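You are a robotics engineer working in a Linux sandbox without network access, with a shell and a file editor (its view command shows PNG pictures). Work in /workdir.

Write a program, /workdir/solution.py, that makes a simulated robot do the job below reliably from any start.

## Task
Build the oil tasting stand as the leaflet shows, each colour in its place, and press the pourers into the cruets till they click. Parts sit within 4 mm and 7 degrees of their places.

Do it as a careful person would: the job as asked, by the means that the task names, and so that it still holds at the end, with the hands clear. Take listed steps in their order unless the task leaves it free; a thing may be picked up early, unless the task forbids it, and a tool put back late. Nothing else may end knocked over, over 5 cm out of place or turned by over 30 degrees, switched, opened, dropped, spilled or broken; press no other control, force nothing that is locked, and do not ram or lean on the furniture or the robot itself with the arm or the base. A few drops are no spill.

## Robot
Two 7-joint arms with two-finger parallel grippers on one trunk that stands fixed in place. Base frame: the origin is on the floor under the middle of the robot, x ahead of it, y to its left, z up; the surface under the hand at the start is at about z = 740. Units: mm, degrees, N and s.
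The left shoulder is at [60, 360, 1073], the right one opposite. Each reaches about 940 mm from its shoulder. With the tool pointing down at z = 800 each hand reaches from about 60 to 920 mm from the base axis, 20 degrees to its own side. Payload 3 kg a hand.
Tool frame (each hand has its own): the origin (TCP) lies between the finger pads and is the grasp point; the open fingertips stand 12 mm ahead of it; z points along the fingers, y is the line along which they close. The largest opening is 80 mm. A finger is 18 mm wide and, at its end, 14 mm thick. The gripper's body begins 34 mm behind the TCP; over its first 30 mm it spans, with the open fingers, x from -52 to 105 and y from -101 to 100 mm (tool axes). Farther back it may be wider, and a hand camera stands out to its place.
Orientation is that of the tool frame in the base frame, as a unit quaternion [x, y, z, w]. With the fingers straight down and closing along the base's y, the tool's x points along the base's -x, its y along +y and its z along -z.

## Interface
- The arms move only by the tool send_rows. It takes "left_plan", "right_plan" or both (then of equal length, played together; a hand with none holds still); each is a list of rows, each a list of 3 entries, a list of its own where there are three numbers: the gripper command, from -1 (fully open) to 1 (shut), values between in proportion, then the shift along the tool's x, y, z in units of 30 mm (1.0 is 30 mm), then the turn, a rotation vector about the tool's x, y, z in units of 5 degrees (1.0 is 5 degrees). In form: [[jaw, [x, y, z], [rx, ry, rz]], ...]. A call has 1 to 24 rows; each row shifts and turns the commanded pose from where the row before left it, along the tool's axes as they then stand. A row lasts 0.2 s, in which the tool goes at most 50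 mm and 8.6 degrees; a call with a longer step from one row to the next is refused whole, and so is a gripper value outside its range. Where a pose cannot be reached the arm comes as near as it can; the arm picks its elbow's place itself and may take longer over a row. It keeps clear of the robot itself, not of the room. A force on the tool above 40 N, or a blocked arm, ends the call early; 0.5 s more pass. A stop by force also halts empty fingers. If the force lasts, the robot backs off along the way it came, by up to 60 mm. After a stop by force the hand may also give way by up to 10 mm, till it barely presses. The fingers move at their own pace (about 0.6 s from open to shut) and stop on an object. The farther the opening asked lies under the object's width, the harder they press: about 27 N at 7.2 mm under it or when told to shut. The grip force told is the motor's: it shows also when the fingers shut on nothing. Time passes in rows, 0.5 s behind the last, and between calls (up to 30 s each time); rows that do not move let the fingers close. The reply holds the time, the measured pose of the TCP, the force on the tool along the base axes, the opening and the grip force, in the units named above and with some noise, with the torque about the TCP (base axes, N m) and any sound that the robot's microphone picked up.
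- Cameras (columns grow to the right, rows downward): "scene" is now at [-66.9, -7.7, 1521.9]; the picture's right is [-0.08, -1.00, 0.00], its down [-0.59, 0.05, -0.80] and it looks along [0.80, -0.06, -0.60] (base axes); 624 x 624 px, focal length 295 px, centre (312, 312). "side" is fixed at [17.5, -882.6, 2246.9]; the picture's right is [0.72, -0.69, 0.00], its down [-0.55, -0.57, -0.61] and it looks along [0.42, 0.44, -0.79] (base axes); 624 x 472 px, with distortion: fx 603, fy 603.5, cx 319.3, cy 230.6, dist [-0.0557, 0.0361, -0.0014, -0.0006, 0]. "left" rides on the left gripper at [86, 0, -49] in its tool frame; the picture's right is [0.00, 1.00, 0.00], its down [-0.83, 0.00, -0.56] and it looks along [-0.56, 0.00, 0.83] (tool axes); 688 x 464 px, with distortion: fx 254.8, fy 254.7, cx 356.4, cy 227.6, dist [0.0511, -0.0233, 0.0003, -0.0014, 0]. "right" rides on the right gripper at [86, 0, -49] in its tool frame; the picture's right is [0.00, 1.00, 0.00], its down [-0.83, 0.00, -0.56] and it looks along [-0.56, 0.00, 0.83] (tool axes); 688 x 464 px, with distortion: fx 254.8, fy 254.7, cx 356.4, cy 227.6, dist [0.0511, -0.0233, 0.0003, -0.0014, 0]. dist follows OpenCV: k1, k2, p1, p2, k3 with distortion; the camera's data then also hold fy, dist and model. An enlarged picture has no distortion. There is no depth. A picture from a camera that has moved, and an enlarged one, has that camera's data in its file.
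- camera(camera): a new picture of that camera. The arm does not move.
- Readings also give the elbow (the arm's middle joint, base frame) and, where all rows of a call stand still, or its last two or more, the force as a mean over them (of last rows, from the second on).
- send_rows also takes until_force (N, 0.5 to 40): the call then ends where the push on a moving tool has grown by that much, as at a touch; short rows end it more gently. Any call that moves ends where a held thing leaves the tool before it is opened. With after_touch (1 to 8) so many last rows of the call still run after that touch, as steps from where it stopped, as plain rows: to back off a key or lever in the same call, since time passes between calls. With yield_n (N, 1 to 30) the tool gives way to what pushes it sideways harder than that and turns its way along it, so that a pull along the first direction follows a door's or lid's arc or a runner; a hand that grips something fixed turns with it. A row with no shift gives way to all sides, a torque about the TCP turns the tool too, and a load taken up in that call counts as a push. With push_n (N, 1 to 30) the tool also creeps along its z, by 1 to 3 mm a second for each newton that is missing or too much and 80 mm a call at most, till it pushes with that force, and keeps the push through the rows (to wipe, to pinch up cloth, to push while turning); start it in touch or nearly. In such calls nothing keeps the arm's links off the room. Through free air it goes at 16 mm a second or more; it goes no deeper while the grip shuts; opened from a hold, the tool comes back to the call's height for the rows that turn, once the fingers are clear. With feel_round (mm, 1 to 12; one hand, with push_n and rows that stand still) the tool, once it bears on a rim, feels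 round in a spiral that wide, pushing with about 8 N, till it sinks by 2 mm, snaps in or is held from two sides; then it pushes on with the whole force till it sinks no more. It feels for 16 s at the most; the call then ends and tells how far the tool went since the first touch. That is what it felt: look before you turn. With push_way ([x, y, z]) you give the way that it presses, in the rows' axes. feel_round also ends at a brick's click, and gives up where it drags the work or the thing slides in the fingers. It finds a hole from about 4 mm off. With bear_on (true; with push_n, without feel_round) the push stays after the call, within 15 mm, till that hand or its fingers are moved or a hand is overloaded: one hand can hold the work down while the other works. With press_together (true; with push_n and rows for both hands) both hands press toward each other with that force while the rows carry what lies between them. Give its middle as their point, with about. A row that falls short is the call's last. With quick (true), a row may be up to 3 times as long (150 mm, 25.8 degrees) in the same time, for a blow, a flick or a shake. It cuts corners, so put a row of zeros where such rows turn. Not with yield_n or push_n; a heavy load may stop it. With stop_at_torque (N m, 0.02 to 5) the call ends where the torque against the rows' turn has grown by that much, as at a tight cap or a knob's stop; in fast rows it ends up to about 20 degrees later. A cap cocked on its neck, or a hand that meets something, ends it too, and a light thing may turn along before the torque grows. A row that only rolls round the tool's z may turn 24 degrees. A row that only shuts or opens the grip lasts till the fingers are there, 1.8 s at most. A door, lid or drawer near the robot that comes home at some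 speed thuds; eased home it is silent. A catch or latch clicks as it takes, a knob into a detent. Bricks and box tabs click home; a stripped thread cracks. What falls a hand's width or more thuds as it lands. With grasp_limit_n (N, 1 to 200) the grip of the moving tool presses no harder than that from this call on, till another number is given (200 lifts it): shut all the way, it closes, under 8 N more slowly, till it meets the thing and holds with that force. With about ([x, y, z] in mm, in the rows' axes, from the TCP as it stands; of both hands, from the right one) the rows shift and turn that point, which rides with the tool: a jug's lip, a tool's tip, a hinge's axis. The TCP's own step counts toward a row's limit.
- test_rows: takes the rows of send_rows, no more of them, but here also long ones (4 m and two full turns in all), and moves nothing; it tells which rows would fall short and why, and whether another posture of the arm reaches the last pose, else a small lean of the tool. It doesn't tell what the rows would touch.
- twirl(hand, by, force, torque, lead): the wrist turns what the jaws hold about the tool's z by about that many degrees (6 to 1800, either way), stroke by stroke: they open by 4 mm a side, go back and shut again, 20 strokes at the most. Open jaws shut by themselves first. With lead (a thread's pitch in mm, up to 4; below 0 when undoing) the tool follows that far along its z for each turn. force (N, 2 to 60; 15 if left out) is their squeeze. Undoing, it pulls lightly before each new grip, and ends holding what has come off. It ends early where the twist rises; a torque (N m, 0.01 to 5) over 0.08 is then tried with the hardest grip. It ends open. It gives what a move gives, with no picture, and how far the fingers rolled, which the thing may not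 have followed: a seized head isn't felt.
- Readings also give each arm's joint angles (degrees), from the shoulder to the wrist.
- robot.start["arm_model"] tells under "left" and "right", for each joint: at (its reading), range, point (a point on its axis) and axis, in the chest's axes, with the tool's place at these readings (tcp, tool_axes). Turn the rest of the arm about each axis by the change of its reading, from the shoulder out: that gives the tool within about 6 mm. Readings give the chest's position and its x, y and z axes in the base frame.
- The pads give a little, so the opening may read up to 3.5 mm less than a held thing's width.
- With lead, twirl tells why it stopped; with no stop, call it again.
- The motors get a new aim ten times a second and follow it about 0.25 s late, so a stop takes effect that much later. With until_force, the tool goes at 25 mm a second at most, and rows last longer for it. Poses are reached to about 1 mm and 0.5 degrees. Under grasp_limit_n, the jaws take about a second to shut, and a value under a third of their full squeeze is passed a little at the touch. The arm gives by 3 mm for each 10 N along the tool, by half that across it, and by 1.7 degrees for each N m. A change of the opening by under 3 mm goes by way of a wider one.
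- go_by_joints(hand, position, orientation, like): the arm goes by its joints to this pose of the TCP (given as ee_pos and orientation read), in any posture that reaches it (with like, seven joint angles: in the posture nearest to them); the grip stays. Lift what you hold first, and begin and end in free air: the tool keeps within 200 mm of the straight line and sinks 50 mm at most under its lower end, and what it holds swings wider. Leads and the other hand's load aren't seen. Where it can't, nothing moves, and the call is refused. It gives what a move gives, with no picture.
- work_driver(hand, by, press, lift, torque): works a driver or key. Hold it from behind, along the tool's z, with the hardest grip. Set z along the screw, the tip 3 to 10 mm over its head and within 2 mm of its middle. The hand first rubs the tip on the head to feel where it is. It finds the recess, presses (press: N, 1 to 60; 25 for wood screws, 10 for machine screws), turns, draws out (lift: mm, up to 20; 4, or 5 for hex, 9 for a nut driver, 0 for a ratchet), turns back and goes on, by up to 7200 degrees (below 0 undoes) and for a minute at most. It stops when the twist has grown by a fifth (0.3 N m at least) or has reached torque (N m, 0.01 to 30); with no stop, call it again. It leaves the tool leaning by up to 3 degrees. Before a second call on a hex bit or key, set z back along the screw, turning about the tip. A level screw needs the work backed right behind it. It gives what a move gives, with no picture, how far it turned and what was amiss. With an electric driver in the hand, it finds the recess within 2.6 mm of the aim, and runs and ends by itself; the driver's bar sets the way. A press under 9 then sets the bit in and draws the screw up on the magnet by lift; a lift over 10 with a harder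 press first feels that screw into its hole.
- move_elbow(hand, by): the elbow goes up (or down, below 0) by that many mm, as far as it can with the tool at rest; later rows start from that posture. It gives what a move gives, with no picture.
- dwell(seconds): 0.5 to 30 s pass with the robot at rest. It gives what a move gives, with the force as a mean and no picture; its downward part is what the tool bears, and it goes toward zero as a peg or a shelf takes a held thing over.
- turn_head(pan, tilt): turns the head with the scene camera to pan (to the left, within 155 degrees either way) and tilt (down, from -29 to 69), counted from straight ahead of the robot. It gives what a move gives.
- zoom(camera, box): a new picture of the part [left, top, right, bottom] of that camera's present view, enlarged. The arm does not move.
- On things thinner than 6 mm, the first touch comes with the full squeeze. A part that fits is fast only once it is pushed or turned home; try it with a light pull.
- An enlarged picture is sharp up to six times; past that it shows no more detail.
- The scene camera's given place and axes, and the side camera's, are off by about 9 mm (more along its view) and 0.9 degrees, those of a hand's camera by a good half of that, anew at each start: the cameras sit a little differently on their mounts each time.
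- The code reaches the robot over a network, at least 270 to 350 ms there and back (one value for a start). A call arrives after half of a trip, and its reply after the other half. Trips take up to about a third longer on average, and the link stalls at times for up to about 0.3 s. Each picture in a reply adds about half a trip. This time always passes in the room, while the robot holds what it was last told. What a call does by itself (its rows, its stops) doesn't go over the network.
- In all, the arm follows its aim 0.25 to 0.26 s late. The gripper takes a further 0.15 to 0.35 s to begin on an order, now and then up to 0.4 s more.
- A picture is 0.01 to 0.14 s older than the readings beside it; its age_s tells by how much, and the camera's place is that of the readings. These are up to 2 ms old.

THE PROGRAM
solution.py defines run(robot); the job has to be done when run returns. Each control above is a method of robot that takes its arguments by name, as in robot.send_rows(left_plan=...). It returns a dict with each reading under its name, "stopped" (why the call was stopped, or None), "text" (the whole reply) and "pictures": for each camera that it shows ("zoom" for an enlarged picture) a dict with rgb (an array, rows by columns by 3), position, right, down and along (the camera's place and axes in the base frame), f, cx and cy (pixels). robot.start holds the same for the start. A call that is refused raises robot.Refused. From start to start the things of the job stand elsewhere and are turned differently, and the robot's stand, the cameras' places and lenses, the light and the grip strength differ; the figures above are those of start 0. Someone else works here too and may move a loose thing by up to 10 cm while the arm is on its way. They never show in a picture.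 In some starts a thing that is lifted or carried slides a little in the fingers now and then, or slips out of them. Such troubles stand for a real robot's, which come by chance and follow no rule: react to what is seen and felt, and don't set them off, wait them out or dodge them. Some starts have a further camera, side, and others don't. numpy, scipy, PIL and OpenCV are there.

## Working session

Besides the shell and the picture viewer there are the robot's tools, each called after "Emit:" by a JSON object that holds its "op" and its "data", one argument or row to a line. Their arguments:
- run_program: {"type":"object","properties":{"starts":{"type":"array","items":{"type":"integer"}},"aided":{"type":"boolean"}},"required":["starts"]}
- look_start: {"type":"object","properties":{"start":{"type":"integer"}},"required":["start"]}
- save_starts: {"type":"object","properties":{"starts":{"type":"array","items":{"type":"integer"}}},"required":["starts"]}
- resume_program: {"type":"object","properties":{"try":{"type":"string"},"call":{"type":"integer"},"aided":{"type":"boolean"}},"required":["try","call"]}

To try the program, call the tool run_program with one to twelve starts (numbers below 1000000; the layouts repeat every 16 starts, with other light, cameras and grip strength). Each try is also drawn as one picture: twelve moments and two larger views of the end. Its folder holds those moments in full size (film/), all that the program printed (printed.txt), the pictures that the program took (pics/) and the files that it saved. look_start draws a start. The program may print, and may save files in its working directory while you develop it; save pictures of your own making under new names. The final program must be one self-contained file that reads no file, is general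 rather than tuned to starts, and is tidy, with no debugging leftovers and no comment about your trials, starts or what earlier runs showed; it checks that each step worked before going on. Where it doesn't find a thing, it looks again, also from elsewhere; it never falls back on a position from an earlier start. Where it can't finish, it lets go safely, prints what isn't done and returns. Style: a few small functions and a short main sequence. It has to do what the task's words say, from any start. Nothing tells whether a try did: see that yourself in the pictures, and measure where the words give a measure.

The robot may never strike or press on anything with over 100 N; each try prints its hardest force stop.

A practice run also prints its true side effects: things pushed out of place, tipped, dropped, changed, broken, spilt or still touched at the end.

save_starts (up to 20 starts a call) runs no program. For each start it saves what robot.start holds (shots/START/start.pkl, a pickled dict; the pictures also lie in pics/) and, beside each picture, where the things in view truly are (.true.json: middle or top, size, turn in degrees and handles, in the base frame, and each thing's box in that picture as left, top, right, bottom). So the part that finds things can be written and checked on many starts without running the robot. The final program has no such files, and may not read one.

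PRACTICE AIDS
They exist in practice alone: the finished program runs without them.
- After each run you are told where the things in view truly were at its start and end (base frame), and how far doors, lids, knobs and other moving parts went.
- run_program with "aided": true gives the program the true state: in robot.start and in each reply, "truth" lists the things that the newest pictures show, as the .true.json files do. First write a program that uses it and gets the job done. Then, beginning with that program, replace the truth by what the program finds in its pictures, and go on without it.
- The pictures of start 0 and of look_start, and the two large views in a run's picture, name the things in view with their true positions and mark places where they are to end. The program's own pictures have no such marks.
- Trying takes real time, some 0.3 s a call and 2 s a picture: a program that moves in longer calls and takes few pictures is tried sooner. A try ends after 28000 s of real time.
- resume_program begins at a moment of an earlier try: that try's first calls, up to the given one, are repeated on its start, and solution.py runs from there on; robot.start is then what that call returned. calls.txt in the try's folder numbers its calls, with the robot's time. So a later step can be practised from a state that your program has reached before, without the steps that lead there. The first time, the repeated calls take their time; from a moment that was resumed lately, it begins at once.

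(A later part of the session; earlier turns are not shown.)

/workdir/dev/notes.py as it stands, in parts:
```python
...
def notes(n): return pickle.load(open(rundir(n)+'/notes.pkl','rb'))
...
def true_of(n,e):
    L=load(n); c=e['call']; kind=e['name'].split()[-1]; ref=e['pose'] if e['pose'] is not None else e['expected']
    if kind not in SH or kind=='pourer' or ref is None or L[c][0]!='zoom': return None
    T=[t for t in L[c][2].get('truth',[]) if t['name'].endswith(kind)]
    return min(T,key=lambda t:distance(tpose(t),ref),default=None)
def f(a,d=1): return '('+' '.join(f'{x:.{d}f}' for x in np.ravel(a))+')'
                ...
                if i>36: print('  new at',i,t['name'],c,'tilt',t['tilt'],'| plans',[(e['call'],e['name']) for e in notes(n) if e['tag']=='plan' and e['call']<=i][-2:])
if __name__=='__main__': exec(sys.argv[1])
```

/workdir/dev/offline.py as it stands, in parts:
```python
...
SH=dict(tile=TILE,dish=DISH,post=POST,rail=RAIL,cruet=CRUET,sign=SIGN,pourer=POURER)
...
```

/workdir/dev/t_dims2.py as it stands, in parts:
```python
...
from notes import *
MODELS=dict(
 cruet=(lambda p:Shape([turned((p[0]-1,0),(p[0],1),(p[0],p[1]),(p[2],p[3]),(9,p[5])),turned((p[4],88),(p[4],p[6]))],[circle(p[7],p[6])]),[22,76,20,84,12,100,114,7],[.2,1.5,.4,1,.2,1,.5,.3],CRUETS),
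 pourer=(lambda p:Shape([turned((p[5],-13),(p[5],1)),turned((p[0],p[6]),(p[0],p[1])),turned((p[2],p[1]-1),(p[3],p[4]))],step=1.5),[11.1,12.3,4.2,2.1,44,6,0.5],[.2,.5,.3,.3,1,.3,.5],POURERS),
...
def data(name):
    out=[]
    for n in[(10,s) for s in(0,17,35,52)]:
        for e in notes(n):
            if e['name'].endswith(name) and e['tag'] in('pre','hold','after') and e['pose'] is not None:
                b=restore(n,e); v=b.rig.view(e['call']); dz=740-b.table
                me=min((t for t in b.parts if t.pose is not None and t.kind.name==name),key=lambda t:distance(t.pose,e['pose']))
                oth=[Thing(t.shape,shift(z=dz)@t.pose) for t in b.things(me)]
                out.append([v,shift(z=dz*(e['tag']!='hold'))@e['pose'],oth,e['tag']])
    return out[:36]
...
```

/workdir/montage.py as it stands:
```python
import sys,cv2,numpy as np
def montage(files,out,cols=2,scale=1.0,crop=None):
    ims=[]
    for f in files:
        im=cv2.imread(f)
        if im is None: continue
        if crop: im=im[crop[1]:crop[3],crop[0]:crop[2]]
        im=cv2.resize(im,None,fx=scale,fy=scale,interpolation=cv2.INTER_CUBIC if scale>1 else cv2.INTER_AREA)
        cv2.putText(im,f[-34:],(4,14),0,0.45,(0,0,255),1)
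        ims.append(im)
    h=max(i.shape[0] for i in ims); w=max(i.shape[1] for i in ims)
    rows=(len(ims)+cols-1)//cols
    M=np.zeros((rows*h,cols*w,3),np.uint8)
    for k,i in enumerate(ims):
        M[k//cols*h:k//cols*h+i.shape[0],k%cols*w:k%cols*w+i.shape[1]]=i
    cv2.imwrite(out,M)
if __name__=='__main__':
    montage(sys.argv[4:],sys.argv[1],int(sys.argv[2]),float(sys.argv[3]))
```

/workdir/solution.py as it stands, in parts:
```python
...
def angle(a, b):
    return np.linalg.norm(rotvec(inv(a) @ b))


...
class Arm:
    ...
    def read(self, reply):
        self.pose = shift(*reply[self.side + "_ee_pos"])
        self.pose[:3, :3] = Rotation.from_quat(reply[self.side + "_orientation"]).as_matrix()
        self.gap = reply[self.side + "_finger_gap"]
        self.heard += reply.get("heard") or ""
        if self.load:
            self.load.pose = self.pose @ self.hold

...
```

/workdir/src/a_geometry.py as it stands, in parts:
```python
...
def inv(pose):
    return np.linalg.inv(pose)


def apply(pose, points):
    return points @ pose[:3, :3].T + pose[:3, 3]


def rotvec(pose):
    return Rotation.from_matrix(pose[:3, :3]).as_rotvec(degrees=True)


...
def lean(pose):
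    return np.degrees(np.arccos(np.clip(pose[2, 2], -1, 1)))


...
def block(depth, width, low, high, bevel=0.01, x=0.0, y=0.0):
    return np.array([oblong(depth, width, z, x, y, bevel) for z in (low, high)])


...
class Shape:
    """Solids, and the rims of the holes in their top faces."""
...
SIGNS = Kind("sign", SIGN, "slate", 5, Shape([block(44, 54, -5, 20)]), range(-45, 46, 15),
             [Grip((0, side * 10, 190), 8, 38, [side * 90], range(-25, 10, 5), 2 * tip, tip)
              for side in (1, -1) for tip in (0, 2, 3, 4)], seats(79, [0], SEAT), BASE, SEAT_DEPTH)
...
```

Emit:
{"op": "run_program", "data": {
  "starts": [100,101,102,103,104,105,106,107],
  "aided": true
}}

```text
start 100: the program ran to its end; ended at 958 s after 432 calls; force stops 0; side effects: none; picture: runs/012_start100/film.png
truly, at the start (base frame, mm): oak post middle [900.0, 145.0, 782.0], turned -70.0 degrees; oak post middle [820.0, -312.0, 782.0], turned -100.0 degrees; cruet rail middle [869.0, -70.0, 757.0], turned -92.0 degrees; lemon oil cruet middle [901.0, 247.0, 797.0], turned -76.0 degrees; dipping dish middle [725.0, -281.0, 755.0], turned -53.0 degrees; lemon tile middle [740.0, -465.0, 765.0], turned -90.0 degrees; basil oil cruet middle [831.0, 283.0, 797.0], turned -75.0 degrees; dipping dish middle [557.0, -252.0, 755.0], turned -91.0 degrees; basil tile middle [640.0, -465.0, 765.0], turned -90.0 degrees; chilli oil cruet middle [749.0, 284.0, 797.0], turned -101.0 degrees; dipping dish middle [707.0, -380.0, 755.0], turned -79.0 degrees; chilli tile middle [790.0, -465.0, 765.0], turned -90.0 degrees; garlic oil cruet middle [758.0, 385.0, 797.0], turned -97.0 degrees; dipping dish middle [579.0, -370.0, 755.0], turned -100.0 degrees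; garlic tile middle [690.0, -465.0, 765.0], turned -90.0 degrees; tasting sign middle [865.0, -385.0, 855.0], turned -90.0 degrees
truly, at the end (base frame, mm): oak post middle [755.0, 105.0, 792.0], turned -90.0 degrees; oak post middle [754.0, -207.0, 792.0], turned -90.0 degrees; cruet rail middle [755.0, -52.0, 821.0], turned -90.0 degrees; lemon oil cruet middle [756.0, 50.0, 821.0], turned -91.0 degrees; dipping dish middle [684.0, 51.0, 765.0], turned 22.0 degrees; lemon tile middle [639.0, 52.0, 770.0], turned -90.0 degrees; basil oil cruet middle [756.0, -19.0, 821.0], turned -89.0 degrees; dipping dish middle [685.0, -16.0, 765.0], turned -61.0 degrees; basil tile middle [639.0, -17.0, 770.0], turned -90.0 degrees; chilli oil cruet middle [756.0, -86.0, 821.0], turned -137.0 degrees; dipping dish middle [685.0, -84.0, 765.0], turned -46.0 degrees; chilli tile middle [638.0, -85.0, 770.0], turned -90.0 degrees; garlic oil cruet middle [756.0, -153.0, 821.0], turned -141.0 degrees; dipping dish middle [684.0, -153.0, 765.0], turned -82.0 degrees; garlic tile middle [638.0, -153.0, 770.0], turned -90.0 degrees; tasting sign middle [798.0, -50.0, 860.0], turned -91.0 degrees
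Trouble: the red cruet is no longer in the fingers.
The stand is built.
calls 433 robot time 957.9 cpu 129

start 101: the program ran to its end; ended at 827 s after 361 calls; force stops 0; side effects: none; picture: runs/012_start101/film.png
truly, at the start (base frame, mm): oak post middle [830.0, 178.0, 782.0], turned -76.0 degrees; oak post middle [860.0, -269.0, 782.0], turned -102.0 degrees; cruet rail middle [867.0, -64.0, 757.0], turned -90.0 degrees; lemon oil cruet middle [927.0, 229.0, 797.0], turned -99.0 degrees; dipping dish middle [797.0, -300.0, 755.0], turned -113.0 degrees; lemon tile middle [740.0, -465.0, 765.0], turned -90.0 degrees; basil oil cruet middle [856.0, 247.0, 797.0], turned -115.0 degrees; dipping dish middle [656.0, -272.0, 755.0], turned -88.0 degrees; basil tile middle [640.0, -465.0, 765.0], turned -90.0 degrees; chilli oil cruet middle [777.0, 250.0, 797.0], turned -68.0 degrees; dipping dish middle [721.0, -378.0, 755.0], turned -106.0 degrees; chilli tile middle [790.0, -465.0, 765.0], turned -90.0 degrees; garlic oil cruet middle [703.0, 367.0, 797.0], turned -79.0 degrees; dipping dish middle [617.0, -367.0, 755.0], turned -59.0 degrees; garlic tile middle [690.0, -465.0, 765.0], turned -90.0 degrees; tasting sign middle [865.0, -385.0, 855.0], turned -90.0 degrees
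truly, at the end (base frame, mm): oak post middle [756.0, 107.0, 793.0], turned -90.0 degrees; oak post middle [755.0, -205.0, 793.0], turned -90.0 degrees; cruet rail middle [757.0, -49.0, 821.0], turned -90.0 degrees; lemon oil cruet middle [758.0, 54.0, 821.0], turned -114.0 degrees; dipping dish middle [685.0, 54.0, 765.0], turned -82.0 degrees; lemon tile middle [638.0, 53.0, 770.0], turned -90.0 degrees; basil oil cruet middle [758.0, -14.0, 821.0], turned -127.0 degrees; dipping dish middle [685.0, -14.0, 765.0], turned 3.0 degrees; basil tile middle [638.0, -14.0, 770.0], turned -91.0 degrees; chilli oil cruet middle [757.0, -85.0, 821.0], turned -99.0 degrees; dipping dish middle [685.0, -82.0, 765.0], turned -61.0 degrees; chilli tile middle [638.0, -82.0, 770.0], turned -90.0 degrees; garlic oil cruet middle [755.0, -150.0, 821.0], turned -127.0 degrees; dipping dish middle [685.0, -151.0, 765.0], turned -44.0 degrees; garlic tile middle [638.0, -150.0, 770.0], turned -90.0 degrees; tasting sign middle [797.0, -49.0, 860.0], turned -90.0 degrees
The stand is built.
calls 362 robot time 826.6 cpu 102

start 102: the program ran to its end; ended at 854 s after 406 calls; force stops 0; side effects: none; picture: runs/012_start102/film.png
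truly, at the start (base frame, mm): oak post middle [802.0, 264.0, 782.0], turned -64.0 degrees; oak post middle [830.0, -263.0, 782.0], turned -115.0 degrees; cruet rail middle [875.0, -53.0, 757.0], turned -91.0 degrees; lemon oil cruet middle [899.0, 251.0, 797.0], turned -74.0 degrees; dipping dish middle [734.0, -291.0, 755.0], turned -119.0 degrees; lemon tile middle [740.0, -465.0, 765.0], turned -90.0 degrees; basil oil cruet middle [746.0, 289.0, 797.0], turned -93.0 degrees; dipping dish middle [578.0, -210.0, 755.0], turned -84.0 degrees; basil tile middle [640.0, -465.0, 765.0], turned -90.0 degrees; chilli oil cruet middle [960.0, 350.0, 797.0], turned -101.0 degrees; dipping dish middle [717.0, -373.0, 755.0], turned -90.0 degrees; chilli tile middle [790.0, -465.0, 765.0], turned -90.0 degrees; garlic oil cruet middle [823.0, 398.0, 797.0], turned -70.0 degrees; dipping dish middle [612.0, -359.0, 755.0], turned -94.0 degrees; garlic tile middle [690.0, -465.0, 765.0], turned -90.0 degrees; tasting sign middle [865.0, -385.0, 855.0], turned -90.0 degrees
truly, at the end (base frame, mm): oak post middle [755.0, 106.0, 793.0], turned -90.0 degrees; oak post middle [756.0, -206.0, 792.0], turned -90.0 degrees; cruet rail middle [755.0, -51.0, 821.0], turned -90.0 degrees; lemon oil cruet middle [753.0, 50.0, 822.0], turned -88.0 degrees; dipping dish middle [686.0, 52.0, 765.0], turned -89.0 degrees; lemon tile middle [639.0, 52.0, 770.0], turned -90.0 degrees; basil oil cruet middle [756.0, -16.0, 821.0], turned -108.0 degrees; dipping dish middle [686.0, -15.0, 765.0], turned -53.0 degrees; basil tile middle [639.0, -16.0, 770.0], turned -90.0 degrees; chilli oil cruet middle [756.0, -86.0, 821.0], turned -132.0 degrees; dipping dish middle [686.0, -85.0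, 765.0], turned -61.0 degrees; chilli tile middle [639.0, -83.0, 770.0], turned -90.0 degrees; garlic oil cruet middle [755.0, -152.0, 821.0], turned -112.0 degrees; dipping dish middle [687.0, -152.0, 765.0], turned -77.0 degrees; garlic tile middle [640.0, -152.0, 770.0], turned -90.0 degrees; tasting sign middle [799.0, -50.0, 860.0], turned -91.0 degrees
The stand is built.
calls 407 robot time 853.8 cpu 97

start 103: the program ran to its end; ended at 997 s after 408 calls; force stops 0; side effects: none; picture: runs/012_start103/film.png
truly, at the start (base frame, mm): oak post middle [829.0, 180.0, 782.0], turned -66.0 degrees; oak post middle [826.0, -346.0, 782.0], turned -126.0 degrees; cruet rail middle [884.0, -73.0, 757.0], turned -90.0 degrees; lemon oil cruet middle [830.0, 262.0, 797.0], turned -78.0 degrees; dipping dish middle [723.0, -306.0, 755.0], turned -90.0 degrees; lemon tile middle [740.0, -465.0, 765.0], turned -90.0 degrees; basil oil cruet middle [725.0, 276.0, 797.0], turned -128.0 degrees; dipping dish middle [642.0, -279.0, 755.0], turned -83.0 degrees; basil tile middle [640.0, -465.0, 765.0], turned -90.0 degrees; chilli oil cruet middle [916.0, 376.0, 797.0], turned -92.0 degrees; dipping dish middle [737.0, -386.0, 755.0], turned -111.0 degrees; chilli tile middle [790.0, -465.0, 765.0], turned -90.0 degrees; garlic oil cruet middle [844.0, 360.0, 797.0], turned -69.0 degrees; dipping dish middle [566.0, -369.0, 755.0], turned -92.0 degrees; garlic tile middle [690.0, -465.0, 765.0], turned -90.0 degrees; tasting sign middle [865.0, -385.0, 855.0], turned -90.0 degrees
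truly, at the end (base frame, mm): oak post middle [753.0, 107.0, 792.0], turned -90.0 degrees; oak post middle [755.0, -205.0, 792.0], turned -90.0 degrees; cruet rail middle [754.0, -48.0, 821.0], turned -90.0 degrees; lemon oil cruet middle [753.0, 54.0, 821.0], turned -92.0 degrees; dipping dish middle [684.0, 53.0, 765.0], turned -59.0 degrees; lemon tile middle [638.0, 52.0, 770.0], turned -90.0 degrees; basil oil cruet middle [754.0, -15.0, 821.0], turned -137.0 degrees; dipping dish middle [685.0, -16.0, 765.0], turned -8.0 degrees; basil tile middle [638.0, -16.0, 770.0], turned -90.0 degrees; chilli oil cruet middle [755.0, -82.0, 821.0], turned -137.0 degrees; dipping dish middle [685.0, -83.0, 765.0], turned -37.0 degrees; chilli tile middle [638.0, -83.0, 770.0], turned -90.0 degrees; garlic oil cruet middle [756.0, -151.0, 821.0], turned -113.0 degrees; dipping dish middle [685.0, -151.0, 765.0], turned -77.0 degrees; garlic tile middle [638.0, -151.0, 770.0], turned -90.0 degrees; tasting sign middle [797.0, -49.0, 860.0], turned -90.0 degrees
Trouble: the blue dish is no longer in the fingers.
The stand is built.
calls 409 robot time 996.4 cpu 153

start 104: the program ran to its end; ended at 1181 s after 333 calls; force stops 0; side effects: none; picture: runs/012_start104/film.png
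truly, at the start (base frame, mm): oak post middle [849.0, 195.0, 782.0], turned -80.0 degrees; oak post middle [903.0, -286.0, 782.0], turned -60.0 degrees; cruet rail middle [886.0, -42.0, 757.0], turned -91.0 degrees; lemon oil cruet middle [902.0, 272.0, 797.0], turned -93.0 degrees; dipping dish middle [764.0, -297.0, 755.0], turned -91.0 degrees; lemon tile middle [740.0, -465.0, 765.0], turned -90.0 degrees; basil oil cruet middle [694.0, 298.0, 797.0], turned -114.0 degrees; dipping dish middle [648.0, -284.0, 755.0], turned -116.0 degrees; basil tile middle [640.0, -465.0, 765.0], turned -90.0 degrees; chilli oil cruet middle [803.0, 255.0, 797.0], turned -60.0 degrees; dipping dish middle [777.0, -394.0, 755.0], turned -97.0 degrees; chilli tile middle [790.0, -465.0, 765.0], turned -90.0 degrees; garlic oil cruet middle [807.0, 398.0, 797.0], turned -69.0 degrees; dipping dish middle [578.0, -413.0, 755.0], turned -102.0 degrees; garlic tile middle [690.0, -465.0, 765.0], turned -90.0 degrees; tasting sign middle [865.0, -385.0, 855.0], turned -90.0 degrees
truly, at the end (base frame, mm): oak post middle [744.0, -207.0, 792.0], turned -90.0 degrees; oak post middle [902.0, -281.0, 752.0], turned -48.0 degrees; cruet rail middle [886.0, -42.0, 757.0], turned -91.0 degrees; lemon oil cruet middle [902.0, 272.0, 797.0], turned -93.0 degrees; dipping dish middle [682.0, 52.0, 765.0], turned -63.0 degrees; lemon tile middle [635.0, 54.0, 770.0], turned -92.0 degrees; basil oil cruet middle [694.0, 298.0, 797.0], turned -114.0 degrees; dipping dish middle [680.0, -14.0, 765.0], turned -88.0 degrees; basil tile middle [634.0, -14.0, 770.0], turned -91.0 degrees; chilli oil cruet middle [803.0, 255.0, 797.0], turned -60.0 degrees; dipping dish middle [678.0, -83.0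, 765.0], turned -9.0 degrees; chilli tile middle [632.0, -82.0, 770.0], turned -92.0 degrees; garlic oil cruet middle [807.0, 398.0, 797.0], turned -69.0 degrees; dipping dish middle [676.0, -151.0, 765.0], turned -88.0 degrees; garlic tile middle [630.0, -149.0, 770.0], turned -92.0 degrees; tasting sign middle [865.0, -385.0, 855.0], turned -90.0 degrees
Trouble: the oak post does not go in.
Trouble: no post can be found and reached.
Trouble: no post can be found and reached.
SKIP: no post can be found and reached.
Giving up: no post can be found and reached.
Not done: oak post, oak rail, yellow cruet, green cruet, red cruet, blue cruet, steel pourer, steel pourer, steel pourer, steel pourer, slate sign.
calls 334 robot time 1180.7 cpu 468

start 105: the program ran to its end; ended at 890 s after 374 calls; force stops 0; side effects: none; picture: runs/012_start105/film.png
truly, at the start (base frame, mm): oak post middle [822.0, 173.0, 782.0], turned -70.0 degrees; oak post middle [876.0, -281.0, 782.0], turned -64.0 degrees; cruet rail middle [878.0, -64.0, 757.0], turned -89.0 degrees; lemon oil cruet middle [943.0, 203.0, 797.0], turned -68.0 degrees; dipping dish middle [578.0, -161.0, 755.0], turned -73.0 degrees; lemon tile middle [740.0, -465.0, 765.0], turned -90.0 degrees; basil oil cruet middle [682.0, 281.0, 797.0], turned -108.0 degrees; dipping dish middle [580.0, -250.0, 755.0], turned -92.0 degrees; basil tile middle [640.0, -465.0, 765.0], turned -90.0 degrees; chilli oil cruet middle [870.0, 263.0, 797.0], turned -73.0 degrees; dipping dish middle [811.0, -373.0, 755.0], turned -93.0 degrees; chilli tile middle [790.0, -465.0, 765.0], turned -90.0 degrees; garlic oil cruet middle [700.0, 362.0, 797.0], turned -65.0 degrees; dipping dish middle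 [615.0, -347.0, 755.0], turned -52.0 degrees; garlic tile middle [690.0, -465.0, 765.0], turned -90.0 degrees; tasting sign middle [865.0, -385.0, 855.0], turned -90.0 degrees
truly, at the end (base frame, mm): oak post middle [754.0, 106.0, 792.0], turned -90.0 degrees; oak post middle [754.0, -206.0, 792.0], turned -90.0 degrees; cruet rail middle [753.0, -50.0, 821.0], turned -90.0 degrees; lemon oil cruet middle [754.0, 51.0, 821.0], turned -82.0 degrees; dipping dish middle [684.0, 52.0, 765.0], turned -58.0 degrees; lemon tile middle [638.0, 51.0, 770.0], turned -90.0 degrees; basil oil cruet middle [754.0, -17.0, 821.0], turned -128.0 degrees; dipping dish middle [685.0, -16.0, 765.0], turned -77.0 degrees; basil tile middle [638.0, -16.0, 770.0], turned -90.0 degrees; chilli oil cruet middle [755.0, -84.0, 821.0], turned -102.0 degrees; dipping dish middle [811.0, -373.0, 755.0], turned -93.0 degrees; chilli tile middle [638.0, -85.0, 770.0], turned -91.0 degrees; garlic oil cruet middle [753.0, -151.0, 821.0], turned -107.0 degrees; dipping dish middle [684.0, -152.0, 765.0], turned -37.0 degrees; garlic tile middle [638.0, -152.0, 770.0], turned -90.0 degrees; tasting sign middle [797.0, -50.0, 860.0], turned -89.0 degrees
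Trouble: no dish can be found and reached.
Trouble: no dish can be found and reached.
Trouble: no dish can be found and reached.
SKIP: no dish can be found and reached.
Not done: red dish.
calls 375 robot time 889.7 cpu 185

start 106: the program ran to its end; ended at 895 s after 396 calls; force stops 0; side effects: none; picture: runs/012_start106/film.png
truly, at the start (base frame, mm): oak post middle [844.0, 187.0, 782.0], turned -75.0 degrees; oak post middle [825.0, -269.0, 782.0], turned -88.0 degrees; cruet rail middle [875.0, -50.0, 757.0], turned -90.0 degrees; lemon oil cruet middle [920.0, 263.0, 797.0], turned -91.0 degrees; dipping dish middle [739.0, -302.0, 755.0], turned -78.0 degrees; lemon tile middle [740.0, -465.0, 765.0], turned -90.0 degrees; basil oil cruet middle [753.0, 243.0, 797.0], turned -103.0 degrees; dipping dish middle [581.0, -196.0, 755.0], turned -80.0 degrees; basil tile middle [640.0, -465.0, 765.0], turned -90.0 degrees; chilli oil cruet middle [901.0, 336.0, 797.0], turned -118.0 degrees; dipping dish middle [617.0, -289.0, 755.0], turned -83.0 degrees; chilli tile middle [790.0, -465.0, 765.0], turned -90.0 degrees; garlic oil cruet middle [635.0, 399.0, 797.0], turned -99.0 degrees; dipping dish middle [610.0, -375.0, 755.0], turned -98.0 degrees; garlic tile middle [690.0, -465.0, 765.0], turned -90.0 degrees; tasting sign middle [865.0, -385.0, 855.0], turned -90.0 degrees
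truly, at the end (base frame, mm): oak post middle [756.0, 108.0, 792.0], turned -90.0 degrees; oak post middle [757.0, -204.0, 792.0], turned -90.0 degrees; cruet rail middle [757.0, -48.0, 821.0], turned -90.0 degrees; lemon oil cruet middle [756.0, 55.0, 821.0], turned -106.0 degrees; dipping dish middle [686.0, 54.0, 765.0], turned -45.0 degrees; lemon tile middle [640.0, 53.0, 770.0], turned -90.0 degrees; basil oil cruet middle [758.0, -15.0, 821.0], turned -116.0 degrees; dipping dish middle [687.0, -14.0, 765.0], turned -68.0 degrees; basil tile middle [640.0, -14.0, 770.0], turned -90.0 degrees; chilli oil cruet middle [757.0, -81.0, 821.0], turned -162.0 degrees; dipping dish middle [687.0, -82.0, 765.0], turned -52.0 degrees; chilli tile middle [640.0, -82.0, 770.0], turned -90.0 degrees; garlic oil cruet middle [757.0, -150.0, 821.0], turned -143.0 degrees; dipping dish middle [687.0, -150.0, 765.0], turned -76.0 degrees; garlic tile middle [641.0, -151.0, 770.0], turned -89.0 degrees; tasting sign middle [799.0, -48.0, 860.0], turned -90.0 degrees
Trouble: no sign can be found and reached.
The stand is built.
calls 397 robot time 894.5 cpu 109

start 107: the program ran to its end; ended at 899 s after 409 calls; force stops 0; side effects: none; picture: runs/012_start107/film.png
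truly, at the start (base frame, mm): oak post middle [852.0, 201.0, 782.0], turned -61.0 degrees; oak post middle [897.0, -264.0, 782.0], turned -104.0 degrees; cruet rail middle [887.0, -50.0, 757.0], turned -83.0 degrees; lemon oil cruet middle [847.0, 278.0, 797.0], turned -64.0 degrees; dipping dish middle [789.0, -315.0, 755.0], turned -103.0 degrees; lemon tile middle [740.0, -465.0, 765.0], turned -90.0 degrees; basil oil cruet middle [744.0, 281.0, 797.0], turned -82.0 degrees; dipping dish middle [583.0, -203.0, 755.0], turned -89.0 degrees; basil tile middle [640.0, -465.0, 765.0], turned -90.0 degrees; chilli oil cruet middle [877.0, 395.0, 797.0], turned -79.0 degrees; dipping dish middle [716.0, -393.0, 755.0], turned -121.0 degrees; chilli tile middle [790.0, -465.0, 765.0], turned -90.0 degrees; garlic oil cruet middle [761.0, 371.0, 797.0], turned -72.0 degrees; dipping dish middle [648.0, -308.0, 755.0], turned -122.0 degrees; garlic tile middle [690.0, -465.0, 765.0], turned -90.0 degrees; tasting sign middle [865.0, -385.0, 855.0], turned -90.0 degrees
truly, at the end (base frame, mm): oak post middle [760.0, 107.0, 793.0], turned -91.0 degrees; oak post middle [754.0, -205.0, 793.0], turned -91.0 degrees; cruet rail middle [757.0, -49.0, 821.0], turned -91.0 degrees; lemon oil cruet middle [760.0, 52.0, 821.0], turned -84.0 degrees; dipping dish middle [688.0, 54.0, 765.0], turned -74.0 degrees; lemon tile middle [642.0, 54.0, 770.0], turned -91.0 degrees; basil oil cruet middle [758.0, -14.0, 821.0], turned -97.0 degrees; dipping dish middle [687.0, -15.0, 765.0], turned -60.0 degrees; basil tile middle [640.0, -14.0, 770.0], turned -91.0 degrees; chilli oil cruet middle [756.0, -83.0, 821.0], turned -111.0 degrees; dipping dish middle [686.0, -82.0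, 765.0], turned -32.0 degrees; chilli tile middle [639.0, -81.0, 770.0], turned -91.0 degrees; garlic oil cruet middle [755.0, -150.0, 821.0], turned -118.0 degrees; dipping dish middle [684.0, -151.0, 765.0], turned -124.0 degrees; garlic tile middle [638.0, -149.0, 770.0], turned -91.0 degrees; tasting sign middle [799.0, -50.0, 860.0], turned -91.0 degrees
The stand is built.
calls 410 robot time 898.7 cpu 103
```

```bash
cd /workdir && export OMP_NUM_THREADS=1 OPENBLAS_NUM_THREADS=1; cp solution.py runs/keep_012.py; cat >> dev/notes.py <<'EOF'
EOF
python3 - <<'EOF'
s=open('/workdir/dev/notes.py').read()
s=s.replace("if __name__=='__main__'","""def digest(n):
    \"\"\"One short line for each put-in: what was not plain.\"\"\"
    out=[]; cur=''
    for e in notes(n):
        t=e['tag']; d=(e['pose']-e['expected'])[:3,3] if e['pose'] is not None and e['expected'] is not None else None
        if t=='plan': out.append(cur); w=e['name'].split(); cur=f"{e['call']}:{w[0][0]}{w[1][:2]}{e['more'][0][0].upper()}"
        if t=='hold' and (np.linalg.norm(d)>2.5 or angle(e['pose'],e['expected'])>2.5 or e['value'][0]<.42): cur+=f" hold{f(e['value'],2)}{f(d,0)}{angle(e['pose'],e['expected']):.0f}"
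        if t=='host' and (np.linalg.norm(d)>2.5 or e['value']<.42): cur+=f" host{e['value']:.2f}{f(d[:2],0)}"
        if t in('lowered','felt','yield','pressed') and (d[2]>1.5 or t!='lowered'): cur+=f" {t[0]}{d[2]:.1f}"
        if t=='after' and (e['value']<.42 or np.linalg.norm(d)>2.5 or ('pourer' in e['name'])!=('snap' in e['more'][0])): cur+=f" after{e['value']:.2f}{f(d[:2],0)}'{e['more'][0]}'"
        if t in('gone','unseen','seated?'): cur+=f" {t}[{e['name']} {e['value']:.2f}]"
        if t=='trouble': cur+=' TROUBLE'
    print(n[1],' | '.join(c for c in out+[cur] if ' ' in c))
if __name__=='__main__'""")
open('/workdir/dev/notes.py','w').write(s)
EOF
python3 dev/notes.py "
for s in range(100,108): digest((12,s)); moved((12,s))"
```

```text
100 117:rdiR gone[red dish 0.00] | 135:gdiR l8.5 y-0.1 | 243:rcrL TROUBLE seated?[red cruet 0.00] | 272:rcrL l1.9 y1.6 | 328:spoR gone[steel pourer 0.28] | 397:ssiR hold(0.62 0.65)(-0 4 -1)0 l13.1 f12.6 l12.8 f12.3 hold(0.62 0.60)(-0 -3 -0)1 after0.59(-0 -3)''
  new at 120 dipping dish [ 654. -325.  755.] tilt 0 | plans [(117, 'red dish'), (120, 'red dish')]
101 159:opoR l12.6 f-0.4 | 192:oraR hold(0.77 0.74)(3 0 -0)1 | 243:gcrL hold(0.34 0.48)(-1 -2 -0)1 host0.56(2 -1) l3.5 y3.3 | 260:ycrL host0.59(3 -0) l1.8 y1.7
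102 52:rtiR gone[yellow tile 0.15] unseen[yellow tile 0.62] | 89:ytiR l14.9 f0.6 | 107:bdiR l9.2 y3.9 | 141:gdiR l8.9 y7.6 hold(0.82 0.82)(1 1 0)3 | 199:opoL gone[green cruet 0.19] unseen[green cruet 0.42] | 218:oraR hold(0.35 0.69)(4 1 -2)1 | 236:bcrL l3.3 y3.2 | 257:rcrL hold(0.63 0.69)(-2 3 1)1 | 277:gcrL l2.2 y2.2 | 295:ycrL gone[steel pourer 0.22] unseen[steel pourer 0.42] | 298:ycrL hold(0.52 0.56)(5 1 -1)1 l2.2 y2.2 after0.47(-3 -1)''
103 80:ytiR l14.2 f0.0 | 97:bdiR TROUBLE seated?[blue dish 0.11] | 133:rdiR gone[green dish 0.03] unseen[green dish 0.53] | 179:opoR l12.6 f-1.4 | 195:opoL l12.0 f-1.7 | 284:ycrL l1.5 y1.5 | 337:spoL hold(0.66 0.62)(-3 2 0)1 | 354:spoL hold(0.52 0.62)(2 -1 -1)1 l14.9 f1.9 y1.8 | 371:ssiR hold(0.60 0.68)(1 -3 -0)2 l13.5 f12.3 hold(0.64 0.67)(-1 -2 -0)1 l12.1 f11.0 y11.0 hold(0.62 0.63)(1 5 -0)2
104 63:gtiR l13.8 f0.1 after0.79(1 3)'' | 80:ytiR gone[blue dish 0.00] unseen[blue dish 0.23] host0.88(0 3) | 160:opoR l13.7 f11.7 hold(0.36 0.45)(2 0 0)1 l12.4 f10.5 y10.3 hold(0.28 0.49)(1 -1 1)4 l12.6 f10.9 y10.7 l11.7 f8.9 y8.4 hold(0.49 0.39)(-4 -1 0)1 host0.41(-3 -3) l9.9 y9.6 TROUBLE | 259:opoL gone[red cruet 0.22] | 262:opoL l13.8 f12.7 l12.2 f-0.6 TROUBLE TROUBLE
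  new at 218 oak post [ 902. -281.  752.] tilt 90 | plans [(144, 'yellow dish'), (160, 'oak post')]
105 45:rtiR gone[yellow tile 0.18] unseen[yellow tile 0.62] | 80:ytiR hold(0.55 0.72)(0 -1 -5)0 | 129:ydiR l9.3 y8.5 TROUBLE TROUBLE TROUBLE | 171:opoR l13.2 f-1.4 | 203:oraR hold(0.68 0.68)(2 -1 -1)0 | 219:bcrL l1.6 y1.6 | 239:rcrL gone[green cruet 0.14] unseen[green cruet 0.57] | 255:gcrL hold(0.35 0.56)(3 0 -2)1 l3.2 y3.1 | 289:spoR gone[steel pourer 0.27] unseen[steel pourer 0.60] | 306:spoL gone[steel pourer 0.29] | 354:ssiR l13.1 f-1.3
106 48:rtiR gone[yellow tile 0.21] unseen[yellow tile 0.62] hold(0.66 0.81)(0 0 -6)0 | 101:bdiR l9.4 y6.9 hold(0.75 0.74)(2 -0 -0)6 | 158:ydiR hold(0.53 0.79)(-1 0 -5)3 | 178:opoR l12.3 f-0.5 after0.62(3 2)'' | 228:bcrL l4.0 y3.9 | 284:ycrL host0.59(3 -0) | 300:spoR hold(0.63 0.62)(-2 1 0)0 | 335:spoL hold(0.51 0.44)(-2 3 -0)2 | 351:spoL TROUBLE
107 50:rtiR gone[yellow tile 0.21] unseen[yellow tile 0.62] l13.4 f-0.5 | 67:gtiR l14.2 f-0.0 after0.79(3 1)'' | 134:gdiR l8.4 y6.8 hold(0.57 0.76)(-2 -1 0)7 | 161:ydiR gone[slate sign 0.29] unseen[slate sign 0.33] | 178:opoR l12.5 f0.1 | 195:opoL gone[green cruet 0.25] unseen[green cruet 0.95] | 199:opoL gone[green cruet 0.20] unseen[green cruet 1.00] | 253:rcrL gone[green cruet 0.13] | 273:gcrL gone[green cruet 0.17] | 275:gcrL l1.5 y1.6 | 292:ycrL l2.7 y2.6 | 346:spoL gone[steel pourer 0.29] | 379:ssiR l12.9 f12.2 hold(0.63 0.61)(-0 -7 -0)2
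```

```bash
cd /workdir && export OMP_NUM_THREADS=1 OPENBLAS_NUM_THREADS=1; python3 dev/notes.py "
calls((12,100),245,256,'chilli oil'); calls((12,103),99,110,'xx')
print([(t['centre'],t['tilt']) for l in load((12,103))[99:112] for t in l[2].get('truth',[]) if 'dish' in t['name'] and l[0]=='zoom' and t['centre'][1]>-380 and t['centre'][0]<620])
for n,c in(((12,100),range(245,256)),((12,103),range(99,110))):
    for i in c:
        l=load(n)[i]
        if l[0]=='send_rows' and l[2]['stopped'] and 'left the' in l[2]['stopped']: print(i,l[2]['stopped'],l[2].get('heard'))
" | cut -c1-230
```

```text
245 zoom {'camera': 'left', 'box': [0, 0, 688, 464]} [([749.0, 284.0, 797.0], -101.0, 0)]
246 send_ {} l n=3 [747.7, 283.9, 877.5] F[-0.06, 0.06, -0.29] g46.2  
247 send_ {'until_force': 6} l n=7 [747.3, 285.0, 850.8] F[0.2, 0.1, -0.5] g46.2  
248 send_ {} l n=1 [747.5, 285.1, 852.2] F[-0.05, 0.08, 2.18] g23.5  
249 send_ {} l n=5 [748.2, 285.3, 884.8] F[-0.3, -0.4, 0.2] g0.0 stopped in row 5 (left hand): the held thing left the tool; the comman 
250 send_ {} l n=1 [748.2, 285.3, 884.8] F[-0.02, -0.17, 0.09] g32.2  
251 send_ {} l n=4 [748.4, 284.5, 918.4] F[-0.5, 0.7, -0.2] g32.2  
252 zoom {'camera': 'left', 'box': [0, 0, 688, 464]} [([747.0, 285.0, 797.0], -105.0, 0)]
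253 zoom {'camera': 'scene', 'box': [223, 252, 382, 410]} [([747.0, 285.0, 797.0], -105.0, 0)]
254 zoom {'camera': 'left', 'box': [0, 0, 688, 464]} [([747.0, 285.0, 797.0], -105.0, 0)]
255 send_ {} l n=13 [561.5, 421.5, 1049.6] F[-0.74, -0.03, 0.02] g32.2  
256 send_ {} l n=3 [558.6, 420.0, 1048.0] F[0.03, -0.22, 0.06] g32.2  
99 zoom {'camera': 'right', 'box': [0, 0, 688, 464]} []
100 send_ {} r n=3 [566.3, -369.6, 792.8] F[-0.08, -0.07, -0.25] g66.5  
101 send_ {'until_force': 6} r n=6 [566.3, -369.1, 771.9] F[0.1, 0.8, 0.4] g66.5  
102 send_ {} r n=1 [566.2, -369.1, 772.0] F[0.08, 0.11, -0.17] g46.5  
103 send_ {} r n=4 [566.4, -369.1, 801.5] F[0.1, -0.6, 0.1] g46.5  
104 send_ {} r n=18 [601.8, -308.3, 841.6] F[0.8, 0.7, -0.8] g0.2 stopped in row 8 (right hand): the held thing left the tool; the comma 
105 send_ {} r n=1 [600.9, -310.2, 841.6] F[-0.02, 0.03, -0.08] g55.2  
106 send_ {} r n=3 [600.6, -310.0, 871.7] F[-0.3, 0.3, 0.2] g55.2  
107 zoom {'camera': 'right', 'box': [0, 0, 688, 464]} []
108 zoom {'camera': 'scene', 'box': [208, 250, 388, 431]} []
109 zoom {'camera': 'right', 'box': [0, 0, 688, 464]} []
110 send_ {} r n=12 [560.2, -420.3, 1048.7] F[-0.44, 0.08, 0.4] g55.2  
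[([566.0, -369.0, 755.0], 0), ([566.0, -367.0, 755.0], 0), ([566.0, -367.0, 755.0], 0), ([566.0, -367.0, 755.0], 0), ([566.0, -367.0, 755.0], 0)]
249 stopped in row 5 (left hand): the held thing left the tool; the commanded pose is now the measured one None
104 stopped in row 8 (right hand): the held thing left the tool; the commanded pose is now the measured one None
```

```bash
cd /workdir && export OMP_NUM_THREADS=1 OPENBLAS_NUM_THREADS=1; cat > dev/t_hold.py <<'EOF'
from notes import *
# in-hand estimate against the truth, less the error of the host estimate (so: the aiming error)
R={}
for s in map(int,sys.argv[2:]):
    n=(int(sys.argv[1]),s); N=notes(n)
    for e in N:
        if e['tag']=='hold' and true_of(n,e):
            t=true_of(n,e); k=e['name'].split()[-1]; c=np.array(t['centre']); h={'tile':20,'dish':15,'post':42.5,'rail':5,'cruet':57.5,'sign':110}[k]
            fit,pred=(apply(p,np.array([0,0,h]))-c for p in(e['pose'],e['expected']))
            R.setdefault(k,[]).append((fit,pred))
            if abs(fit[2])>1.9 or abs(pred[2])>1.9 or t['tilt']>1 or np.abs(fit[:2]).max()>2.6: print(s,e['call'],e['name'],f(e['value'],2),'fit',f(fit),'pred',f(pred),'tilt',t['tilt'],f'{lean(e["pose"]):.0f}','wide',e['more'][0])
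for k,v in R.items(): v=np.array(v); print(k,len(v),'fit med',np.median(v[:,0],0).round(1),'sd',v[:,0].std(0).round(1),'pred med',np.median(v[:,1],0).round(1),v[:,1].std(0).round(1))
EOF
python3 dev/t_hold.py 12 100 101 102 103 104 105 106 107
```

```text
100 77 green tile (0.79 0.81) fit (0.3 -0.3 1.3) pred (0.7 -0.6 2.6) tilt 0 2 wide [-1.2  0.3 -2.2]
100 232 blue cruet (0.56 0.52) fit (0.0 0.2 1.5) pred (-0.7 0.4 2.1) tilt 0 1 wide [-1.9  1.5 -1.4]
100 407 slate sign (0.62 0.65) fit (0.1 3.1 -1.0) pred (0.1 -0.1 -0.3) tilt 0 1 wide [-0.5  1.2 -1.5]
100 415 slate sign (0.62 0.53) fit (-0.0 2.9 -0.6) pred (0.3 3.8 -0.5) tilt 1 1 wide [-0.8 -5.   0. ]
100 423 slate sign (0.62 0.60) fit (-0.4 1.2 -2.4) pred (-0.2 3.1 -2.1) tilt 0 1 wide [-0.3 -2.8 -3.1]
101 89 yellow tile (0.79 0.79) fit (1.7 0.5 -0.4) pred (1.6 0.0 -0.5) tilt 2 1 wide [-0.3  0.6  0.3]
101 251 green cruet (0.34 0.48) fit (-1.2 -1.0 2.7) pred (-0.8 0.2 3.1) tilt 1 1 wide [-4.8  1.4 -2.1]
102 159 green dish (0.82 0.82) fit (0.2 0.0 -0.7) pred (0.2 -0.1 -0.7) tilt 4 3 wide [0.6 0.6 0.1]
102 248 blue cruet (0.50 0.59) fit (0.6 0.2 2.4) pred (0.0 -0.2 3.5) tilt 0 0 wide [-2.8  3.2 -1.8]
103 389 slate sign (0.64 0.67) fit (0.1 -1.2 -2.4) pred (1.0 -0.1 -2.4) tilt 1 1 wide [-1.1 -4.9 -5.7]
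103 398 slate sign (0.62 0.63) fit (0.7 -0.1 -4.1) pred (0.0 -2.1 -3.9) tilt 3 2 wide [ 1.1  2.  -1.3]
103 400 slate sign (0.65 0.66) fit (-0.5 0.3 -3.8) pred (-0.3 -0.1 -3.7) tilt 1 0 wide [-0.2 -3.  -1.1]
104 176 oak post (0.36 0.45) fit (5.0 0.7 -2.1) pred (3.5 0.5 -2.2) tilt 5 1 wide [ 2.5 -0.5  0.2]
104 185 oak post (0.28 0.49) fit (5.7 -0.1 -2.7) pred (7.3 1.4 -3.4) tilt 11 3 wide [ 0.9 -1.   0.9]
104 194 oak post (0.53 0.50) fit (6.3 -0.0 -3.7) pred (6.9 0.2 -3.7) tilt 17 0 wide [-1.2  0.3 -3.8]
104 203 oak post (0.49 0.39) fit (7.3 0.0 -6.0) pred (10.1 0.8 -6.4) tilt 24 1 wide [-3.7 -1.4  0. ]
105 90 yellow tile (0.55 0.72) fit (1.6 -0.6 -0.2) pred (1.1 0.3 4.5) tilt 0 1 wide [ 0.4 -1.  -4.6]
105 196 oak post (0.61 0.60) fit (-0.7 -0.8 -2.1) pred (0.6 -0.2 -1.0) tilt 0 1 wide [-0.6 -0.4 -1.6]
105 264 green cruet (0.35 0.56) fit (-0.6 -0.8 1.9) pred (-3.9 -0.1 3.5) tilt 2 1 wide [ 3.   0.1 -1.6]
105 365 slate sign (0.61 0.53) fit (0.1 1.9 -2.5) pred (-0.3 -0.5 -1.8) tilt 0 0 wide [-0.2 -4.3 -1.2]
106 59 red tile (0.66 0.81) fit (-0.1 0.5 0.0) pred (-0.3 -0.0 6.0) tilt 0 0 wide [ 0.1  0.4 -5.9]
106 117 blue dish (0.75 0.74) fit (-0.7 0.6 0.8) pred (-1.5 0.7 0.9) tilt 6 6 wide [ 2.5  0.  -0. ]
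106 166 yellow dish (0.53 0.79) fit (0.0 1.0 1.7) pred (0.1 0.5 6.6) tilt 2 3 wide [-0.7  0.2 -4.9]
106 240 blue cruet (0.48 0.52) fit (-0.5 -0.6 4.2) pred (-1.4 0.7 5.1) tilt 0 1 wide [-0.3 -0.8 -3.6]
106 292 yellow cruet (0.57 0.50) fit (-0.4 0.3 2.1) pred (-1.2 0.6 2.4) tilt 0 0 wide [-3.3  0.5 -0.1]
107 152 green dish (0.57 0.76) fit (0.7 -0.9 -0.8) pred (1.5 -0.5 -1.1) tilt 7 7 wide [-2.3 -1.3  0.4]
107 301 yellow cruet (0.53 0.53) fit (1.5 -0.2 1.7) pred (-0.9 0.9 2.6) tilt 0 1 wide [ 0.2 -1.8 -2.7]
107 390 slate sign (0.61 0.68) fit (-0.0 2.6 -2.6) pred (0.0 -0.3 -1.8) tilt 1 1 wide [ 0.4 -1.3 -4.8]
107 398 slate sign (0.63 0.61) fit (0.3 -0.3 -3.7) pred (0.5 2.7 -3.3) tilt 1 2 wide [-0.5 -6.3 -3.2]
107 400 slate sign (0.66 0.65) fit (0.4 1.0 -3.1) pred (0.4 0.8 -3.1) tilt 2 1 wide [-0.2  0.8  0.1]
tile 34 fit med [ 1.3 -0.1 -0.4] sd [0.7 0.6 0.7] pred med [ 1.2 -0.  -0.4] [0.7 0.3 1.6]
dish 38 fit med [-0.1 -0.1 -0.5] sd [0.5 0.7 0.7] pred med [ 0.2  0.2 -0.5] [0.7 0.5 1.3]
post 21 fit med [ 0.3 -0.1 -0.9] sd [2.5 0.7 1.5] pred med [ 0.5 -0.1 -0.6] [2.9 0.6 1.6]
rail 7 fit med [ 0.1 -0.  -0.4] sd [0.6 0.7 0.6] pred med [-1.9  0.   0.6] [1.  0.3 0.7]
cruet 28 fit med [ 0.2 -0.2  0.9] sd [0.8 0.6 1. ] pred med [-0.6  0.1  1.4] [1.1 0.5 1.4]
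sign 14 fit med [ 0.2  1.1 -2.4] sd [0.4 1.3 1.2] pred med [ 0.2 -0.1 -1.8] [0.4 1.6 1.2]
```

```bash
cd /workdir && export OMP_NUM_THREADS=1 OPENBLAS_NUM_THREADS=1; cat > dev/t_aim.py <<'EOF'
from notes import *
R={}
for s in map(int,sys.argv[2:]):
    n=(int(sys.argv[1]),s); N=notes(n); last={}
    for e in N:
        if e['pose'] is None or e['expected'] is None: continue
        k=e['name'].split()[-1]; d=(e['pose']-e['expected'])[:3,3]; yaw=rotvec(e['pose']@inv(e['expected']))[2]
        if e['tag'] in('aim','hold'): last[e['tag']]=np.r_[d,yaw]
        if e['tag']=='host': last['goal']=e['pose']
        if e['tag']=='hold' and true_of(n,e): t=true_of(n,e); last['err']=(apply(e['pose'],np.array([0,0,SH[k].height/2]))-t['centre'])[:2]
        if e['tag'] in('lowered','felt','yield'): last['end']=d; last['jam']=last.get('jam',0)+(e['tag']=='lowered' and d[2]>5)
        if e['tag']=='after':
            t=true_of(n,e); h=(last['goal'][:2,3]-t['centre'][:2]) if t else np.zeros(2)
            R.setdefault(k,[]).append(np.r_[last['hold'][:2],last['aim'][:2],last['end'],d[:2],last.get('err',(0,0)),h,last['jam']>0]); last={}
for k,v in R.items():
    v=np.array(v); m=np.median(v,0); sd=1.48*np.median(np.abs(v-m),0)
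    print(k,len(v),*[f"{nm}{f(m[a:b])}±{f(sd[a:b])}" for nm,a,b in(('hold',0,2),('aim',2,4),('end',4,7),('after',7,9),('fitErr',9,11),('goalErr',11,13))],'jam',v[:,13].mean().round(2))
EOF
python3 dev/t_aim.py 12 100 101 102 103 104 105 106 107
python3 - <<'EOF'
s=open('/workdir/dev/t_dims2.py').read()
s=s.replace("MODELS=dict(","MODELS=dict(\n sign=(lambda p:Shape([block(p[0],p[1],0,p[2]+2,.8),block(p[3],p[4],p[2],p[5],x=p[6])],step=3.0),[14,24,177,8,130,221,0],[.3,.5,1,.3,1,.7,.5],SIGNS),")
s=s.replace("for n in[(10,s) for s in(0,17,35,52)]:","for n in[(12,s) for s in(100,101,102,103,105,106,107)]:")
open('/workdir/dev/t_dims2.py','w').write(s)
EOF
python3 dev/t_dims2.py sign; rm -f v/a.png; cp v/dim_sign.png v/a.png; python3 lg.py "print([t for t in load((12,100))[0][2]['truth'] if 'sign' in t['name']])"
```

```text
tile 32 hold(-0.2 -0.1)±(0.2 0.6) aim(0.1 -0.1)±(0.5 0.3) end(0.5 -0.2 0.2)±(0.3 0.5 0.3) after(0.6 -0.2)±(0.3 0.5) fitErr(1.3 -0.1)±(0.6 0.7) goalErr(0.5 0.2)±(0.9 1.1) jam 0.16
dish 31 hold(-0.2 -0.1)±(0.4 0.7) aim(0.1 0.1)±(0.2 0.5) end(0.0 0.0 0.1)±(0.6 0.6 0.3) after(0.2 0.1)±(0.5 0.6) fitErr(-0.0 -0.1)±(0.6 0.7) goalErr(-0.2 -0.3)±(0.4 0.5) jam 0.19
post 15 hold(-0.0 -0.3)±(0.5 1.0) aim(0.1 0.4)±(0.4 0.5) end(-0.0 0.3 -0.4)±(0.8 0.6 0.8) after(-0.2 0.2)±(0.5 0.5) fitErr(-0.1 -0.2)±(0.6 0.9) goalErr(0.7 -0.3)±(1.1 1.2) jam 0.47
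rail 7 hold(1.8 0.4)±(1.6 0.4) aim(-0.0 0.4)±(0.4 0.0) end(-0.3 0.1 1.0)±(0.6 0.4 0.1) after(-0.6 0.1)±(0.1 0.4) fitErr(0.1 -0.0)±(0.6 1.2) goalErr(0.7 -0.3)±(0.5 0.8) jam 0.0
cruet 28 hold(-0.1 -0.1)±(0.8 0.7) aim(0.0 -0.1)±(0.4 0.3) end(0.1 -0.2 1.3)±(1.2 1.2 0.5) after(0.6 -0.2)±(1.1 1.2) fitErr(0.2 -0.2)±(0.8 0.7) goalErr(-0.2 0.0)±(1.0 1.6) jam 0.0
pourer 28 hold(0.5 0.0)±(1.0 0.6) aim(0.0 -0.2)±(0.4 0.3) end(0.4 -0.2 0.0)±(0.7 0.5 0.3) after(0.4 -0.2)±(0.4 0.3) fitErr(0.0 0.0)±(0.0 0.0) goalErr(0.0 0.0)±(0.0 0.0) jam 0.04
sign 7 hold(-0.2 0.7)±(0.4 0.9) aim(-0.1 -0.1)±(0.3 0.5) end(0.2 0.0 -1.3)±(0.2 0.6 1.3) after(-0.1 -0.3)±(0.2 0.6) fitErr(0.2 1.2)±(0.9 1.1) goalErr(0.6 -0.7)±(0.5 1.0) jam 0.57
sign 28 [ 14.  24. 177.   8. 130. 221.   0.] {'pre': np.float64(0.53), 'hold': np.float64(0.62), 'after': np.float64(0.53)}
sign 28 [ 14.3  24.  177.    8.  130.  221.    0. ] {'pre': np.float64(0.52), 'hold': np.float64(0.64), 'after': np.float64(0.53)}
sign 28 [ 14.3  24.  177.    8.  130.  221.    0. ] {'pre': np.float64(0.53), 'hold': np.float64(0.65), 'after': np.float64(0.52)}
sign 28 [ 14.3  24.  177.    8.  130.  221.    0. ] {'pre': np.float64(0.53), 'hold': np.float64(0.64), 'after': np.float64(0.53)}
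[{'name': 'tasting sign', 'centre': [865.0, -385.0, 855.0], 'size': [130.0, 14.0, 221.0], 'yaw': -90.0, 'tilt': 0, 'foot_top_z': [745.0, 966.0]}]
```

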